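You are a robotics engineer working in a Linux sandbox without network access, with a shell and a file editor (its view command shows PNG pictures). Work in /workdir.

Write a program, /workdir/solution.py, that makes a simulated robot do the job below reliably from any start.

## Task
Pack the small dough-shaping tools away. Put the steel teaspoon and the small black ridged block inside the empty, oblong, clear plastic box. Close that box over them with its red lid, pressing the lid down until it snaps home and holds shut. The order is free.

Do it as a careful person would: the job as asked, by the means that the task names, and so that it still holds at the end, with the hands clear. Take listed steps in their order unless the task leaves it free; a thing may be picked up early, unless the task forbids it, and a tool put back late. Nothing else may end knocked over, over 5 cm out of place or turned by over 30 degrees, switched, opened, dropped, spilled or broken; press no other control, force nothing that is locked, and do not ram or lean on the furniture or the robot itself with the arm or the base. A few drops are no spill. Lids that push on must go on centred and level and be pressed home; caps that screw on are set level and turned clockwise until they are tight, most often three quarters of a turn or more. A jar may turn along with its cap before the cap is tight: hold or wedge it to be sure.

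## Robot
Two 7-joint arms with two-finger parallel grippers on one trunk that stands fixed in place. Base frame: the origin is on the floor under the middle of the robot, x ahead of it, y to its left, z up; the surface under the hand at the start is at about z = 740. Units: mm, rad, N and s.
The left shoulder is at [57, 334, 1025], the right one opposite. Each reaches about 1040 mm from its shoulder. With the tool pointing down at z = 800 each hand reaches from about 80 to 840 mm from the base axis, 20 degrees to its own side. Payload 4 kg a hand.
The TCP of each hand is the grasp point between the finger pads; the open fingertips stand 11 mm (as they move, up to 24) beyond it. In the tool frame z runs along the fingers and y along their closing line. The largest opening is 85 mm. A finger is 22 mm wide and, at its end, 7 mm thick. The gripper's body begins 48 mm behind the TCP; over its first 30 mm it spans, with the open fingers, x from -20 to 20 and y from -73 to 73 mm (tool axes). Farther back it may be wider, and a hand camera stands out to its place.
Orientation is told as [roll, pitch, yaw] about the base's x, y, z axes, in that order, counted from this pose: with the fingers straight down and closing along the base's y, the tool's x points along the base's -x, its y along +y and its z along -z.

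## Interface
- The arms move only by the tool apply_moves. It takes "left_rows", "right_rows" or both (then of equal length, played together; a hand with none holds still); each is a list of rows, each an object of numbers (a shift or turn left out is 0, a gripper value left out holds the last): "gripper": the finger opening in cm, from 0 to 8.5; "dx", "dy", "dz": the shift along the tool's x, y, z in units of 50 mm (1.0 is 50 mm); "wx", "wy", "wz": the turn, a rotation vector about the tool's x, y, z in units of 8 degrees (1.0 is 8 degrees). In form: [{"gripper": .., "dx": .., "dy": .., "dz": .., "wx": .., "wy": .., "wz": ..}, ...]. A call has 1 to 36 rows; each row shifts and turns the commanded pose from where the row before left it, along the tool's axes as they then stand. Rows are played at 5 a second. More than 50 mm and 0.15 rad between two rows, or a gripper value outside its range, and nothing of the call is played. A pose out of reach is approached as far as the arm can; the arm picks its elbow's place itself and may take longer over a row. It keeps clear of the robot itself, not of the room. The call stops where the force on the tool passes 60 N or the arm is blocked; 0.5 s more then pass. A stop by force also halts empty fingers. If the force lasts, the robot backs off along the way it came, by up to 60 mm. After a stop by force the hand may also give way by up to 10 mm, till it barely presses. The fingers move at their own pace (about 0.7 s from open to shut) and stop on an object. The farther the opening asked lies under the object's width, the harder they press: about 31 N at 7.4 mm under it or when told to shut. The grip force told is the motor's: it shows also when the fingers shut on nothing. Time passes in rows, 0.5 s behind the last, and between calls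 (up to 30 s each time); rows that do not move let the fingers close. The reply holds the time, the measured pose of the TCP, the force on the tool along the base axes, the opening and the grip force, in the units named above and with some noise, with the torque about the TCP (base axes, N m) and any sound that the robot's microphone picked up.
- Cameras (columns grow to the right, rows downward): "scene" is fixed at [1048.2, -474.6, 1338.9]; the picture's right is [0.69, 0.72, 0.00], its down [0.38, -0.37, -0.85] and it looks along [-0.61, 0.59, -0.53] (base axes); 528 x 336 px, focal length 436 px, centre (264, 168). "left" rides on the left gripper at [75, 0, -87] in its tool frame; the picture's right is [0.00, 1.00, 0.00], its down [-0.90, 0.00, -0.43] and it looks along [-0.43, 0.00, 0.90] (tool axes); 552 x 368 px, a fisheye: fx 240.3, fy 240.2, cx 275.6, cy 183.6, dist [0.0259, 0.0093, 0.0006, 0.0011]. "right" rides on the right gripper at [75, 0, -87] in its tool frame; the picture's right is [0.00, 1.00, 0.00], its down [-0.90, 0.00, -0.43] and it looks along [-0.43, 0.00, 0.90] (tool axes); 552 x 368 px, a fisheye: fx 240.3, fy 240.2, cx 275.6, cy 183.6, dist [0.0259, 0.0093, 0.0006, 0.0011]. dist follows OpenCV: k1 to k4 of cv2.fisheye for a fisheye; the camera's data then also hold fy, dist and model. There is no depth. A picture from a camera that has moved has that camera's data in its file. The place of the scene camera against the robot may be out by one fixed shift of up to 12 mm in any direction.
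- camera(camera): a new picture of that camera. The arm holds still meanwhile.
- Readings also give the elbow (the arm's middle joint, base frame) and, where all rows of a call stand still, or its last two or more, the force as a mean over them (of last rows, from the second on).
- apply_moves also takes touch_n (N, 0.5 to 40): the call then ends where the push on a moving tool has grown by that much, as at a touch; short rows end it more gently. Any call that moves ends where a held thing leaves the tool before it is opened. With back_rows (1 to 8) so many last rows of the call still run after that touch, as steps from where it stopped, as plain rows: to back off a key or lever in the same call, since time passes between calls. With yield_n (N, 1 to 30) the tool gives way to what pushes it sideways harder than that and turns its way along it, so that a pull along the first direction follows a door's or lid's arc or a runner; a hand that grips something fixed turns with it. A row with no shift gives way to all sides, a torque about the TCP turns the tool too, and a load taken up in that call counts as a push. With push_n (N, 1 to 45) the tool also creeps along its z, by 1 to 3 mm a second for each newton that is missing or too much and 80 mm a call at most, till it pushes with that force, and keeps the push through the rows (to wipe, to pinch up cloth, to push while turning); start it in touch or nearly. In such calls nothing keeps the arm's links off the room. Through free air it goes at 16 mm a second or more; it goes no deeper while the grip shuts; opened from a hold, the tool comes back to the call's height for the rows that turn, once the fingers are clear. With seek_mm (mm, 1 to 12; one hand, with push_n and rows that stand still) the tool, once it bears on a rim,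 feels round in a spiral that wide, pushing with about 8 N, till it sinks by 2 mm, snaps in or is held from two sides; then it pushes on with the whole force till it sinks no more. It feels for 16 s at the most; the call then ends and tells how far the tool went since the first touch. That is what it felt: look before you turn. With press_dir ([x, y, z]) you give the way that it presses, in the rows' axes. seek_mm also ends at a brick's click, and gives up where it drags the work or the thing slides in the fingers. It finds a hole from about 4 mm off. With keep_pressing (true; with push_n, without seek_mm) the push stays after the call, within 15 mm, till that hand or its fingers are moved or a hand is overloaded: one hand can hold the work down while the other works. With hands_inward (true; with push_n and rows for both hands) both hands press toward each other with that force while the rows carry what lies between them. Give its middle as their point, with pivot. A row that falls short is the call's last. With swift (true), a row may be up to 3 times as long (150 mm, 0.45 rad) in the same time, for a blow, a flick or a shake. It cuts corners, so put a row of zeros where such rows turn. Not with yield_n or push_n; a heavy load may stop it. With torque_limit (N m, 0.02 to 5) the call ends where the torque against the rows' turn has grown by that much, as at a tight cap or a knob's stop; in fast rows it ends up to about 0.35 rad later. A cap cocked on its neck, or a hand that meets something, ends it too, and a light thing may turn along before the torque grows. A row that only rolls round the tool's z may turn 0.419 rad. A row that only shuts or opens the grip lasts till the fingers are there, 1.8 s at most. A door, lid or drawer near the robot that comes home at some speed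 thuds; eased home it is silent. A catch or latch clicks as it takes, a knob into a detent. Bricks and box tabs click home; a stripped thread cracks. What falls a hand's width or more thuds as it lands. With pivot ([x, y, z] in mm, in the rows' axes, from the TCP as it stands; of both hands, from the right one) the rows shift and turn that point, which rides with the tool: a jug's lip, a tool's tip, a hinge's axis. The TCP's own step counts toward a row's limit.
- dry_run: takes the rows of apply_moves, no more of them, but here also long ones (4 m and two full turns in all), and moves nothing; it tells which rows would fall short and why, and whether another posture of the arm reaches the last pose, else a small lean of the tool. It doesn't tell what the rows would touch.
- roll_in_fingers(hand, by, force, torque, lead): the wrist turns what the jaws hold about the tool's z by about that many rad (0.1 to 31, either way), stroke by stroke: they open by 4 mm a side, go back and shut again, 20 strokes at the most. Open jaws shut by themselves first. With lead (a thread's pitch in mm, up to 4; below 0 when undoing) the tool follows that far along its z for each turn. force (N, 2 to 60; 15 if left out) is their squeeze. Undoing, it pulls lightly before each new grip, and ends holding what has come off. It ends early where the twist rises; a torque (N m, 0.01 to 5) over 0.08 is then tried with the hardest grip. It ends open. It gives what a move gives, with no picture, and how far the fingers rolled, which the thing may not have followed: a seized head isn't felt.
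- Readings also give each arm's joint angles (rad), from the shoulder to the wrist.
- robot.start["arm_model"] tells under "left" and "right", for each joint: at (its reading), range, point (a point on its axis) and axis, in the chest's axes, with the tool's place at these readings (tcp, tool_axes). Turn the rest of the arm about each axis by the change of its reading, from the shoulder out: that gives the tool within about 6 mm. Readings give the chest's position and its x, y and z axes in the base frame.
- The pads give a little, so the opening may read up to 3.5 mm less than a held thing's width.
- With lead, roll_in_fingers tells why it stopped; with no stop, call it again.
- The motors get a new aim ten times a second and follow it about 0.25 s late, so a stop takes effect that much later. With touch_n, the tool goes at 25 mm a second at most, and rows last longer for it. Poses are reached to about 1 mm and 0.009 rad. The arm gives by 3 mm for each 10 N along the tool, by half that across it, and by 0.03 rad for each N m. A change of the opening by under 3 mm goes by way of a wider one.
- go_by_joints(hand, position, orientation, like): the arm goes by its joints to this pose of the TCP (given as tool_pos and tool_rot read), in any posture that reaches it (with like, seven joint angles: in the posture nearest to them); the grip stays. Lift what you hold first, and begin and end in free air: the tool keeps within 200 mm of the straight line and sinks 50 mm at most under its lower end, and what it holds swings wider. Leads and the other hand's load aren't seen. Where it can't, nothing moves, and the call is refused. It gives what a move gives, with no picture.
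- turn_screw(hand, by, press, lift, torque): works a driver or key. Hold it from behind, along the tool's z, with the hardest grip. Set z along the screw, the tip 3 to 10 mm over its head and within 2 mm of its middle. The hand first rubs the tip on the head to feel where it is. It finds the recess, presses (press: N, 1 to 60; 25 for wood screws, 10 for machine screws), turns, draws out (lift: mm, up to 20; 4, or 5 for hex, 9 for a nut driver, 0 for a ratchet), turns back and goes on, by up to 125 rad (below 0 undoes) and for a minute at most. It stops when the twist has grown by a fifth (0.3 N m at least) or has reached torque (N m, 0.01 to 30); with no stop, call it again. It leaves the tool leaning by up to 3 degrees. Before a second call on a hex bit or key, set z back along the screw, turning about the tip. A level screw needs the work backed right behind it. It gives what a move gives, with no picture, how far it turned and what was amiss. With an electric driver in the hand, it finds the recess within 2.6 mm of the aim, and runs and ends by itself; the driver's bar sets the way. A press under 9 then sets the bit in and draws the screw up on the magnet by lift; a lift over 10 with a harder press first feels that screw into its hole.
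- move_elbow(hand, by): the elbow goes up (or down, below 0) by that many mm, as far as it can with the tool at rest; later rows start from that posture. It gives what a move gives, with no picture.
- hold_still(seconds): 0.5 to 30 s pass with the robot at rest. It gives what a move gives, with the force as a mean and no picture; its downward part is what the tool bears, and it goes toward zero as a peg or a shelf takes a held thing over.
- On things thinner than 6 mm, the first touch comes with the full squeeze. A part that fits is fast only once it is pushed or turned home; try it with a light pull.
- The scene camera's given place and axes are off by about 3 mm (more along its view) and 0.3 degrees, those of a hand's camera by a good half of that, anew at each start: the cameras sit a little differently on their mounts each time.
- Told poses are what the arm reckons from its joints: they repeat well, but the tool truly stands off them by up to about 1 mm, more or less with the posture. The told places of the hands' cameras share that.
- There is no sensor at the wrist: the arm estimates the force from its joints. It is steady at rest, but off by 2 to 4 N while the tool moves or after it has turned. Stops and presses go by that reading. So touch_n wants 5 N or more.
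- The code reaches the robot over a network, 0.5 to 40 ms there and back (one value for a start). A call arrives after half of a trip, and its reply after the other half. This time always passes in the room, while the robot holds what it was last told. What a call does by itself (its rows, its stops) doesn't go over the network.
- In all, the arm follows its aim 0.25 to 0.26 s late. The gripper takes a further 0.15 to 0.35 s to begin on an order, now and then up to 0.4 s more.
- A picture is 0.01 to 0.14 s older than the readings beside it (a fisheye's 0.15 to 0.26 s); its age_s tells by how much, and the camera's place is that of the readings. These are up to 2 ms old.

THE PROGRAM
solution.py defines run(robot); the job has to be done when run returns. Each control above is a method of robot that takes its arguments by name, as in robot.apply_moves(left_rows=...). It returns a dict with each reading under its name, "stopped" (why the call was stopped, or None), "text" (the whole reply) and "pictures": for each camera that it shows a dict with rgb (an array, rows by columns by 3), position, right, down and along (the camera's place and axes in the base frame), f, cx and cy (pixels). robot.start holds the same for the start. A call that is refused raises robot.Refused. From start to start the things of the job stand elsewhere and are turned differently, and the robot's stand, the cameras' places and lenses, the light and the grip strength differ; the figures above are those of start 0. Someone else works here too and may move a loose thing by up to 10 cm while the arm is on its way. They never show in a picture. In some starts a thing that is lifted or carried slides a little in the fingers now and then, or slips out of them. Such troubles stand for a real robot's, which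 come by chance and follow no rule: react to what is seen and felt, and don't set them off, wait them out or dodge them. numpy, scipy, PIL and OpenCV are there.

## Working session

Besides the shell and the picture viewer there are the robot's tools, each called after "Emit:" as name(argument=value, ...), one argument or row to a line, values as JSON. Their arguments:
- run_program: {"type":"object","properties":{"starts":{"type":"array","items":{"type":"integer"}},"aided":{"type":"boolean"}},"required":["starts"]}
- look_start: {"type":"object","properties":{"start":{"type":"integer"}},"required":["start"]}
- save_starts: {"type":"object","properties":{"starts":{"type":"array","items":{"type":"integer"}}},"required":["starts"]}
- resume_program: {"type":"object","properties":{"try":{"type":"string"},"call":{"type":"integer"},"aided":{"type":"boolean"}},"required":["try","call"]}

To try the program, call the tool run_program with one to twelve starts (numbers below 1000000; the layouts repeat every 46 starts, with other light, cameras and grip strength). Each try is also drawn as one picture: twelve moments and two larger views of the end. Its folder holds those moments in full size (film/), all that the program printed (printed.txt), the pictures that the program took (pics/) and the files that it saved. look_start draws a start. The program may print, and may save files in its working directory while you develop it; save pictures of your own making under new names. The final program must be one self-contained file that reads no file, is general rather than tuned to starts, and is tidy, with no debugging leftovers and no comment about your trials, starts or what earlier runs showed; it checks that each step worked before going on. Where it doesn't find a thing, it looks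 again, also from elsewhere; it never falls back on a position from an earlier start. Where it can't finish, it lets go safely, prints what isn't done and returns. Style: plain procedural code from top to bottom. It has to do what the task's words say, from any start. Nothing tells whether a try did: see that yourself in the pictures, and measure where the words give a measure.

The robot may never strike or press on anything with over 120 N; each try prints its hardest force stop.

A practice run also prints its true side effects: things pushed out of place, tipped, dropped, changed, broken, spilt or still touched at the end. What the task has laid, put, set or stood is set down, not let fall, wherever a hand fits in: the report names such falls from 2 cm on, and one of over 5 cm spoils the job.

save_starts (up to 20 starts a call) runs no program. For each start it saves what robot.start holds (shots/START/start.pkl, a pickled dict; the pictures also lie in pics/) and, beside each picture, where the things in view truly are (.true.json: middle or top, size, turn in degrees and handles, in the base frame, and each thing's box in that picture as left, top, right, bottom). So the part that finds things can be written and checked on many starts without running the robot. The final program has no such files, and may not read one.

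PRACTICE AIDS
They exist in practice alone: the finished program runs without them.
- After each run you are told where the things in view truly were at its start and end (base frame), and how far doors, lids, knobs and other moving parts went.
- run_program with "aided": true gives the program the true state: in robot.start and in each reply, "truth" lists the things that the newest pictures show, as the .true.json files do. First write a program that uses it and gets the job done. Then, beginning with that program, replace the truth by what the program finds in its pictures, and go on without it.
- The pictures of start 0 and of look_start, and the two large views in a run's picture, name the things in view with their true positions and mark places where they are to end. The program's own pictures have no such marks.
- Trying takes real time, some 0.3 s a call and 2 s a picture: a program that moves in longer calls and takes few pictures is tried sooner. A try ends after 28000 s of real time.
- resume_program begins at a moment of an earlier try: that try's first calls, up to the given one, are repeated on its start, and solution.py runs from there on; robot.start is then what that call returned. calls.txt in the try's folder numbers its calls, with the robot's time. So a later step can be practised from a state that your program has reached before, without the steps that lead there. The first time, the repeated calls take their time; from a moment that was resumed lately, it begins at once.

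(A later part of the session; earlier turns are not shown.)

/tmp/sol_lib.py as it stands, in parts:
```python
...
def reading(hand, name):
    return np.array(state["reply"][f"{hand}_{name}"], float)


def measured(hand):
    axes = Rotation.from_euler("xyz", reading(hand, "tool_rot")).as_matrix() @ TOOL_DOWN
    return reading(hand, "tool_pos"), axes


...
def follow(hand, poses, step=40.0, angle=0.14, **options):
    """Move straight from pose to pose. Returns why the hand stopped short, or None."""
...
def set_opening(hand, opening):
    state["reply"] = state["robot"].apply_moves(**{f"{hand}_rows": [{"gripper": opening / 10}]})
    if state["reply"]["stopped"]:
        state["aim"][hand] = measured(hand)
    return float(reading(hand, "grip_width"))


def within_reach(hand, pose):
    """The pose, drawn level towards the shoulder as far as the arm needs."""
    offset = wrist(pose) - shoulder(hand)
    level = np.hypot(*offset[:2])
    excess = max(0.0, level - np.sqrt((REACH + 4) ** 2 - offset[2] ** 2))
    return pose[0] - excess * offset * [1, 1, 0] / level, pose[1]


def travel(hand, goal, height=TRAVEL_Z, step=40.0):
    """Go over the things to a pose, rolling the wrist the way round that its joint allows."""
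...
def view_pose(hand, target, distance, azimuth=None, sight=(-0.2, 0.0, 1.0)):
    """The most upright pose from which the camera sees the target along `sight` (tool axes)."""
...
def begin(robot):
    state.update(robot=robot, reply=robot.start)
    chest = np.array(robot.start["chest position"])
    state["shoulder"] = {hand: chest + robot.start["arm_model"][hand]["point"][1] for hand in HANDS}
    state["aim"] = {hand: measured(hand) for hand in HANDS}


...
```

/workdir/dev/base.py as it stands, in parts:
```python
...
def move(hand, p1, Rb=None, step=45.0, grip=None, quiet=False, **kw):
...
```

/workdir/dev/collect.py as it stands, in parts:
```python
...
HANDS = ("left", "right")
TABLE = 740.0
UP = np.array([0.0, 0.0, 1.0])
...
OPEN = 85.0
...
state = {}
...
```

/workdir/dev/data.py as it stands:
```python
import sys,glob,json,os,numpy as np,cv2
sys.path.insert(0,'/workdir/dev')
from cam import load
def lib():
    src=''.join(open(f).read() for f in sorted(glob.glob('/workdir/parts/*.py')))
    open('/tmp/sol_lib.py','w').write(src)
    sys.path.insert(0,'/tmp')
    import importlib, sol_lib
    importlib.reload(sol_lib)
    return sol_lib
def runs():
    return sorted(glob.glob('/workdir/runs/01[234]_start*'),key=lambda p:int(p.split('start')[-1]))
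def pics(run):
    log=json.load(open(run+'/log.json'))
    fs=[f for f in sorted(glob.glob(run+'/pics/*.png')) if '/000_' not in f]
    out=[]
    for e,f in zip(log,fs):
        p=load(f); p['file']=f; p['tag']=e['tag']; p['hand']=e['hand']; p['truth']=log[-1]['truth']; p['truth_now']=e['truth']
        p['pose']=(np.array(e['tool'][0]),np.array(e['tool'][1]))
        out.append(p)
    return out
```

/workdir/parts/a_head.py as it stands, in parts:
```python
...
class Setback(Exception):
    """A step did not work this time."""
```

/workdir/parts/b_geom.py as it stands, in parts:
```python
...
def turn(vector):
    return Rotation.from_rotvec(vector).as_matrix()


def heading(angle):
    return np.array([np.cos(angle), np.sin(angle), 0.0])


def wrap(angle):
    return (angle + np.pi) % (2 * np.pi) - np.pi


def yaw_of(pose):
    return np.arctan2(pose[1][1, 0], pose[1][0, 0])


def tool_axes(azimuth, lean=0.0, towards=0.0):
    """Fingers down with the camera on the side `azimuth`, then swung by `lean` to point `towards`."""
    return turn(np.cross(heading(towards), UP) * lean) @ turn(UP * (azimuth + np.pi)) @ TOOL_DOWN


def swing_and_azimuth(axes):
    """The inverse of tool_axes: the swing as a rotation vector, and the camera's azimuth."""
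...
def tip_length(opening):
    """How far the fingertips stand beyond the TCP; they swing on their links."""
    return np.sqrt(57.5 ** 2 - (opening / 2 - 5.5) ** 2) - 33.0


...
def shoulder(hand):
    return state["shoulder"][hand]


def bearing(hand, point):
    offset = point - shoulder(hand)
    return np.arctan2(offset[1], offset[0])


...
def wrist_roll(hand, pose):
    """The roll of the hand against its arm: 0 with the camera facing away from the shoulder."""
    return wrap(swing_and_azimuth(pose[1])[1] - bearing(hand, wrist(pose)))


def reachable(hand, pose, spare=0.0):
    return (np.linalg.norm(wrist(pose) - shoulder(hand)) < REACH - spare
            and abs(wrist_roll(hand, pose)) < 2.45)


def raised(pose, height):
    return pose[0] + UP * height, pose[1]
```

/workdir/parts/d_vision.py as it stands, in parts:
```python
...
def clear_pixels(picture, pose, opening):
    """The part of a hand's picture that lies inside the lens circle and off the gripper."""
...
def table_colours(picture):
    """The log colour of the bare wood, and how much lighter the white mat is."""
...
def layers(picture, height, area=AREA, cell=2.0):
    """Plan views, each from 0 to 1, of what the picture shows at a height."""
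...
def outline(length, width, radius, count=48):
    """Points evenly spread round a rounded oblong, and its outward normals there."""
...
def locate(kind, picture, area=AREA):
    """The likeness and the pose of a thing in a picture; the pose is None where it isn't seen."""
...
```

```bash
cd /workdir
cat > parts/e_look.py <<'E'


# ---------------------------------------------------------------- looking

def look(hand):
    """A new picture from a hand. The bare table that it shows is noted."""
    state["reply"] = state["robot"].camera(camera=hand)
    picture = dict(state["reply"]["pictures"][hand])
    picture["position"] = np.array(picture["position"], float)
    picture["clear"] = clear_pixels(picture, measured(hand), float(reading(hand, "grip_width")))
    picture["wood"], picture["mat"] = table_colours(picture)
    view = layers(picture, TABLE)
    chart = state.setdefault("chart", dict(view, bare=0.0, wood=0.0, seen=0.0))
    chart["bare"] = np.maximum(chart["bare"], view["seen"] - view["thing"])
    chart["wood"] = chart["wood"] + view["wood"] * (1 - view["olive"])
    chart["seen"] = chart["seen"] + view["seen"]
    return picture


def near_edge():
    """The x at which the table begins."""
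    chart = state["chart"]
    share = chart["wood"][:, 100:-100].sum(1) / (chart["seen"][:, 100:-100].sum(1) + 50)
    return AREA[0][0] + chart["cell"] * np.argmax(share > 0.65 * share.max())


def survey(kinds):
    """Look over the whole table for these things; a second time from elsewhere if one is missing."""
    best = {}
    for lanes, height in (({"right": -170, "left": 300}, 1000), ({"right": -20, "left": 450}, 940),
                          ({"right": -300, "left": 130}, 940)):
        for hand, y in lanes.items():
            for x, lean in ((600, 0.0), (720, 0.17), (820, 0.42)):
                travel(hand, within_reach(hand, (np.array([x, y, height], float), tool_axes(0.0, lean))))
                set_opening(hand, OPEN)
                picture = look(hand)
                for kind in kinds:
                    score, pose = locate(kind, picture)
                    if pose is not None:
                        score -= 0.0003 * np.linalg.norm((pose[0] - picture["position"])[:2])
                        best[kind] = max(best.get(kind, (-1, None)), (score, pose), key=lambda found: found[0])
        state["things"].update({kind: found[1] for kind, found in best.items()})
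        if len(best) == len(kinds):
            return True
    raise Setback("can't find the " + " or the ".join(kind for kind in kinds if kind not in best))


def spot(kind, picture):
    """The thing's pose in a picture, near where it was last seen; None if it isn't there."""
    x, y, _ = state["things"][kind][0]
    return locate(kind, picture, ((x - 220, x + 220), (y - 220, y + 220)))[1]


def look_closely(hand, kind, azimuth=None):
    """Note where a thing now is, and return how far that is from where it was thought to be."""
    before = state["things"][kind]
    sight = (-0.35, 0.0, 1.0) if kind in GRIP else (-0.2, 0.0, 1.0)
    for distance, side in ((210, azimuth), (300, None)):
        pose = view_pose(hand, before[0], distance, side, sight)
        if pose is not None:
            travel(hand, pose)
            set_opening(hand, OPEN)
            found = spot(kind, look(hand))
            if found is not None:
                state["things"][kind] = found
                return apart(before, found) + (0 if distance == 210 else 100)
    survey([kind])
    raise Setback(f"the {kind} was not where it had been")


def measure(hand, kind):
    """Place the lid or the box finely: two opposite views cancel the camera's own offset."""
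    for _ in range(3):
        towards = bearing(hand, state["things"][kind][0])
        first = np.copysign(np.pi / 2, wrist_roll(hand, state["aim"][hand]))
        jump = look_closely(hand, kind, towards + first)
        one = state["things"][kind]
        if look_closely(hand, kind, towards - first) < 12 and jump < 40:
            other = state["things"][kind]
            spin = Rotation.from_matrix(one[1].T @ other[1] @ turn(UP * np.pi * (one[1][:, 0] @ other[1][:, 0] < 0)))
            state["things"][kind] = (one[0] + other[0]) / 2, one[1] @ turn(spin.as_rotvec() / 2)
            return
    raise Setback(f"the views of the {kind} disagree")
E
cat > parts/f_plan.py <<'E'


# ---------------------------------------------------------------- planning

def footprint(kind, pose, margin=0.0):
    length, width, radius = SHAPE[kind]
    points = outline(length + 2 * margin, width + 2 * margin, radius + margin, 40)[0]
    return pose[0] + points @ turn(UP * yaw_of(pose))[:, :2].T


def gap(kind, pose, points):
    """How far points lie outside a thing's footprint (below 0: inside it)."""
    length, width, radius = SHAPE[kind]
    local = np.abs((points - pose[0]) @ turn(UP * yaw_of(pose))[:, :2]) - [length / 2 - radius, width / 2 - radius]
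    return np.linalg.norm(np.maximum(local, 0), axis=-1) + np.minimum(local.max(-1), 0) - radius


def collides(pose, opening, things, margin=3.0):
    """Would the gripper touch one of these things? It may reach into the box."""
    points = pose[0] + gripper_points(opening) @ pose[1].T
    for kind, place in things.items():
        low = points[points[:, 2] < place[0][2] + TOP[kind] - HEIGHT[kind] + margin]
        distance = gap(kind, place, low)
        if kind == "box":
            distance = np.maximum(distance, -distance - 4 - 0.14 * (RIM - low[:, 2]))
        if np.any(distance < margin):
            return True
    return False


def others(*kinds):
    return {kind: pose for kind, pose in state["things"].items() if kind not in kinds}


def nearest_hands(point):
    return sorted(HANDS, key=lambda hand: np.linalg.norm(point - shoulder(hand)))


def pinch_pose(kind, pose, flip, pitch, ground):
    """The fingers on the block's ends or across the spoon's handle, their tips just above the ground."""
    azimuth = yaw_of(pose) + np.pi * flip + (np.pi / 2 if kind == "block" else 0.0)
    axes = tool_axes(azimuth, pitch, azimuth)
    tips = np.r_[pose[0][:2], ground + 1.5 + 11 * abs(np.sin(pitch))]
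    return tips - tip_length(GRIP[kind][1]) * axes[:, 2], axes


def laying_pose(hand, kind, pitch, box):
    """The most upright pose that lays a thing, held at that pitch, in the box; with its cost."""
    ground = FLOOR if kind == "block" else FLOOR + 13
    shifts = [(0, 0), (0, 8), (0, -8), (8, 0), (-8, 0), (14, 0), (-14, 0)] if kind == "block" else [(0, 0), (0, 5), (0, -5)]
    for lean, shift, flip in itertools.product((0.0, 0.09, 0.17, 0.25)[:4 if kind == "block" else 3], shifts, (0, 1)):
        position, axes = pinch_pose(kind, box, flip, pitch, ground)
        tips = position + tip_length(GRIP[kind][1]) * axes[:, 2]
        swing = turn(np.cross(heading(bearing(hand, box[0])), UP) * lean)
        pose = tips + swing @ (position - tips) + box[1][:, :2] @ shift + UP * 25 * lean, swing @ axes
        if reachable(hand, raised(pose, RIM + 8 - ground)) and not collides(pose, GRIP[kind][2], {"box": box}):
            return pose, 2 * lean + 0.1 * abs(wrist_roll(hand, pose))
    return None, np.inf


def packing_plan(kind):
    """The best (hand, pitch, grasp) to take a thing and lay it in the box, or None."""
    plans = []
    for hand, pitch in itertools.product(HANDS, PITCHES):
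        cost = laying_pose(hand, kind, pitch, state["things"]["box"])[1] + abs(pitch)
        for flip in (0, 1):
            grasp = pinch_pose(kind, state["things"][kind], flip, pitch, TABLE)
            if cost < np.inf and reachable(hand, grasp) and not collides(grasp, GRIP[kind][0], others(kind)):
                plans.append((cost + 0.1 * abs(wrist_roll(hand, grasp)), hand, pitch, grasp))
    return min(plans, key=lambda plan: plan[0])[1:] if plans else None


def tab_pose(lid, distance):
    """The hand square to the lid, at that distance from its middle on the tab's side."""
    return lid[0] + lid[1] @ [-distance, 0, 10], lid[1] @ np.diag([1.0, -1.0, -1.0])


def can_take_lid(hand, lid, spare=0.0):
    return (reachable(hand, tab_pose(lid, 87), spare) and reachable(hand, raised(tab_pose(lid, 110), 40))
            and not any(collides(tab_pose(lid, distance), 60.0, others("lid")) for distance in (87, 110)))


def hook_poses(box, direction):
    """The lid goes down nose up before the box, hooks its near end and swings level over it."""
    hook = LID_IN_HAND + [-82, 0, 8.5]
    stages = [(-22, 25, 22), (-22, -4, 22)] + [(2 + 4 * s, -4 - 2.5 * s, 22 * (1 - s)) for s in np.linspace(0, 1, 11)]
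    poses = []
    for ahead, height, tilt in stages:
        axes = tool_axes(direction, np.radians(tilt), direction)
        poses.append((box[0] + heading(direction) * (ahead - 81) + UP * height - axes @ hook, axes))
    return poses


def hook_direction(hand, box):
    """The way along the box in which this hand can put the lid on, or None."""
    directions = sorted((yaw_of(box), yaw_of(box) + np.pi), key=lambda a: abs(wrap(a - bearing(hand, box[0]))))
    return directions[0] if reachable(hand, raised(hook_poses(box, directions[0])[-1], 10), 3) else None


def hands_for(kind, box):
    """The hands that can bring a thing into or onto a box that stands there."""
    if kind == "lid":
        return [hand for hand in HANDS if hook_direction(hand, box) is not None]
    return [hand for hand in HANDS if any(laying_pose(hand, kind, pitch, box)[0] is not None for pitch in PITCHES)]


def path_is_free(kind, pose, shift):
    """Can a thing slide that way over bare table without touching another?"""
    outline_now = footprint(kind, pose, 6.0)
    path = np.concatenate([outline_now + shift * s for s in np.linspace(0, 1, 2 + int(np.linalg.norm(shift) / 15))])
    things = others(kind, "box" if on_box(pose) else kind)
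    if any(np.any(gap(other, place, path) < min(6.0, gap(other, place, outline_now).min() - 0.5))
           for other, place in things.items()):
        return False
    for other, place in state["things"].items():
        path = path[gap(other, place, path) > 25]
    chart = state["chart"]
    bare = ndimage.map_coordinates(ndimage.median_filter(chart["bare"], 5) if False else chart["bare"],
                                   ((path[:, :2] - chart["corner"]) / chart["cell"]).T, order=1)
    return np.sum(bare < 0.3) <= 4


def sliding_plan(kind, shift):
    """The (hand, pose, opening) to press on a thing and slide it that far, or None."""
    pose = state["things"][kind]
    point, opening, aheads = {
        "block": (np.r_[pose[0][:2], TOP["block"]], 0.0, [0]),
        "spoon": (np.r_[(pose[0] + 46 * pose[1][:, 0])[:2], TABLE + 3], 0.0, [0]),
        "lid": (pose[0] + 5.5 * UP, 40.0, [0]),
        "box": (np.r_[pose[0][:2], FLOOR], 8.0, [0, 12, 22, 35])}[kind]
    if kind == "lid" and on_box(pose):
        point = point - 20 * shift / np.linalg.norm(shift)
    fixed = others(kind, "box" if on_box(pose) else kind)
    steps = np.linspace(0, 1, 2 + int(np.linalg.norm(shift) / 25))
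    for lean, hand, aside, ahead in itertools.product(np.radians(np.arange(0, 58, 4)), HANDS, (0, 0.4, -0.4), aheads):
        towards = bearing(hand, point) + aside
        axes = tool_axes(towards, lean, towards)
        position = point + ahead * heading(towards) - axes @ [-11 * min(1, 10 * lean), 0, tip_length(opening)]
        if (all(reachable(hand, (position + shift * s + UP * 20, axes)) for s in (0, 1))
                and not (kind == "box" and collides((position, axes), opening, {"box": pose}, 2.0))
                and not any(collides((position + shift * s, axes), opening, fixed) for s in steps)):
            return hand, (position, axes), opening
    return None


def shift_to_where(kind, suits):
    """The shortest slide to a place that suits; if none is free, one that leads nearer to such a place."""
    pose = state["things"][kind]
    nearest = near_edge() + 20 + pose[0][0] - footprint(kind, pose)[:, 0].min()
    shifts = [np.array([x, y, pose[0][2]]) - pose[0] for x in np.arange(nearest, 900, 20) for y in range(-300, 481, 20)]
    shifts.sort(key=np.linalg.norm)
    goals = list(itertools.islice((s for s in shifts if np.linalg.norm(s) > 15 and suits((pose[0] + s, pose[1]))), 150))
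    if not goals:
        raise Setback(f"there is no better place for the {kind}")
    detours = [s for s in shifts if np.linalg.norm(s) > 60]
    detours.sort(key=lambda s: np.linalg.norm(s - goals[0]))
    for shift in goals + detours:
        if path_is_free(kind, pose, shift) and sliding_plan(kind, shift):
            return shift
    raise Setback(f"the {kind} can't be drawn nearer")
E
cat > parts/g_task.py <<'E'


# ---------------------------------------------------------------- the job

def touch_down(hand, pose, above, below=0.0):
    """Go down to a pose, the last stretch slowly. Returns how far above it the hand met something, or None."""
    move(hand, [raised(pose, above)], step=20.0)
    if follow(hand, [raised(pose, -below)], step=5.0, touch_n=5):
        return measured(hand)[0][2] - pose[0][2]
    return None


def slide(kind, choose_shift):
    """Press on a thing with the fingertips and slide it over the table; returns how far it went."""
    hand, pose, _ = sliding_plan(kind, choose_shift()) or (nearest_hands(state["things"][kind][0])[0], None, None)
    if look_closely(hand, kind) > 30:
        raise Setback(f"the {kind} has moved")
    shift = choose_shift()
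    plan = sliding_plan(kind, shift)
    if plan is None:
        raise Setback(f"no hand can slide the {kind}")
    hand, pose, opening = plan
    before = state["things"][kind]
    travel(hand, within_reach(hand, raised(pose, max(30.0, 840 - pose[0][2]))))
    set_opening(hand, opening)
    height = touch_down(hand, pose, 14, 8)
    if height is None or height > 9:
        raise Setback(f"the fingertips missed the {kind}")
    pressed = raised(pose, height - 4)
    move(hand, [pressed, (pressed[0] + shift, pose[1])], step=8.0)
    state["things"][kind] = before[0] + shift, before[1]
    rise(hand)
    look_closely(hand, kind)
    return (state["things"][kind][0] - before[0]) * [1, 1, 0]


def make_box_workable(kinds):
    """Draw the box nearer if the hands can't bring these things to it; True if it was fine already."""
    def suits(box):
        return np.hypot(*(box[0] - shoulder(nearest_hands(box[0])[0]))[:2]) < 700

    if all(hands_for(kind, state["things"]["box"]) for kind in kinds):
        return True
    state["box shift"] += slide("box", lambda: shift_to_where("box", suits))
    return False


def pack(kind):
    """One round at getting the block or the spoon into the box; True once it lies there."""
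    things = state["things"]
    if not make_box_workable([name for name in ("block", "spoon", "lid") if name in things]):
        return False
    plan = packing_plan(kind)
    if plan is None:
        hands = hands_for(kind, things["box"])

        def suits(pose):
            return (any(np.hypot(*(pose[0] - shoulder(hand))[:2]) < 690 for hand in hands)
                    and all(gap(other, place, pose[0]) > 95 for other, place in others(kind).items()))

        slide(kind, lambda: shift_to_where(kind, suits))
        return False
    hand, pitch, grasp = plan
    moved = look_closely(hand, kind, swing_and_azimuth(grasp[1])[1])
    plan = packing_plan(kind)
    if moved > 30 or plan is None or plan[0] != hand:
        return False
    _, pitch, grasp = plan
    wide, holding, loose = GRIP[kind]
    travel(hand, within_reach(hand, raised(grasp, 70)), height=835.0)
    set_opening(hand, wide)
    if (touch_down(hand, grasp, 22) or 0) > 3:
        raise Setback(f"the fingers landed on the {kind}")
    set_opening(hand, 0.0)
    state["held"] = hand, kind, grasp
    check_hold(hand, kind, holding)

    pose = laying_pose(hand, kind, pitch, things["box"])[0]
    for hover in (0, 0, 0, 0):
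        travel(hand, within_reach(hand, (np.r_[pose[0][:2], 845.0], pose[1])), height=845.0, step=25.0)
        check_hold(hand, kind, holding)
        found = spot("box", look(hand))
        if found is None:
            move(hand, [within_reach(hand, raised(state["aim"][hand], 110))])
            found = spot("box", look(hand))
        if found is None:
            raise Setback("the box is not where it was")
        moved, things["box"] = apart(things["box"], found), found
        pose = min((laying_pose(hand, kind, pitch, found)[0], ), key=lambda p: 0)
        if pose is None:
            raise Setback("the box is out of reach")
        if moved < 15 and np.allclose(pose[1], state["aim"][hand][1], atol=0.3):
            break
    move(hand, [raised(pose, 66)], step=15.0)
    height = touch_down(hand, pose, 60, 4)
    check_hold(hand, kind, holding)
    if (height or 0) > 12:
        raise Setback(f"the {kind} did not go down into the box")
    set_opening(hand, loose)
    state["held"] = None
    rise(hand)
    del things[kind]
    return True


def take_lid(hand):
    """Square the lid by a push on its tab, then pinch the tab's side edges."""
    lid = state["things"]["lid"]
    travel(hand, within_reach(hand, raised(tab_pose(lid, 110), 70)), height=850.0)
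    set_opening(hand, 40.0)
    if touch_down(hand, tab_pose(lid, 110), 25) is not None:
        raise Setback("the fingers met something beside the lid")
    move(hand, [tab_pose(lid, 91), tab_pose(lid, 93)], step=2.5)
    set_opening(hand, 60.0)
    move(hand, [tab_pose(lid, 87.5)], step=2.0)
    set_opening(hand, 0.0)
    state["held"] = hand, "lid", tab_pose(lid, 88.5)
    check_hold(hand, "lid", TAB_WIDTH)
    move(hand, [raised(tab_pose(lid, 87.5), 20)], step=5.0)


def lay_lid():
    """One round at laying the lid on the box; True once it sits there."""
    things = state["things"]
    if not make_box_workable(["lid"]):
        return False
    hands = hands_for("lid", things["box"])
    able = [hand for hand in hands if can_take_lid(hand, things["lid"])]
    if not able:
        slide("lid", lambda: shift_to_where("lid", lambda lid: any(can_take_lid(hand, lid, 15) for hand in hands)))
        return False
    hand = able[-1]
    measure(hand, "box")
    measure(hand, "lid")
    things["lid"] = lying_lid(things["lid"])
    direction = hook_direction(hand, things["box"])
    if direction is None or not can_take_lid(hand, things["lid"]):
        return False
    take_lid(hand)
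    poses = hook_poses(things["box"], direction)
    travel(hand, raised(poses[0], 25), height=865.0, step=25.0)
    check_hold(hand, "lid", TAB_WIDTH)
    move(hand, poses[:1], step=15.0)
    move(hand, poses[1:2], step=8.0)
    move(hand, poses[2:], step=3.0)
    set_opening(hand, 60.0)
    state["held"] = None
    back = poses[-1][0] - 12 * heading(direction), poses[-1][1]
    move(hand, [back], step=4.0)
    rise(hand)
    things["lid"] = np.r_[things["box"][0][:2], RIM] + 7 * heading(direction), turn(UP * direction)
    look_closely(hand, "lid", direction)
    return True


def press_lid():
    """Press the lid's middle till it snaps."""
    lid = state["things"]["lid"]
    hand, pose, opening = sliding_plan("lid", UP * 1.0)
    travel(hand, within_reach(hand, raised(pose, 30)))
    set_opening(hand, 0.0)
    return True


def run(robot):
    begin(robot)
    steps = [("finding the things", lambda: survey(["box", "lid", "spoon", "block"])),
             ("the block in the box", lambda: pack("block")),
             ("the spoon in the box", lambda: pack("spoon")),
             ("the lid on the box", lay_lid)]
    for name, step in steps:
        for _ in range(10):
            try:
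                if step():
                    break
            except Setback as setback:
                print(f"{name}: {setback}")
                let_go()
        else:
            print("Not done:", name)
            break
E
echo drafted
```

```text
drafted
```

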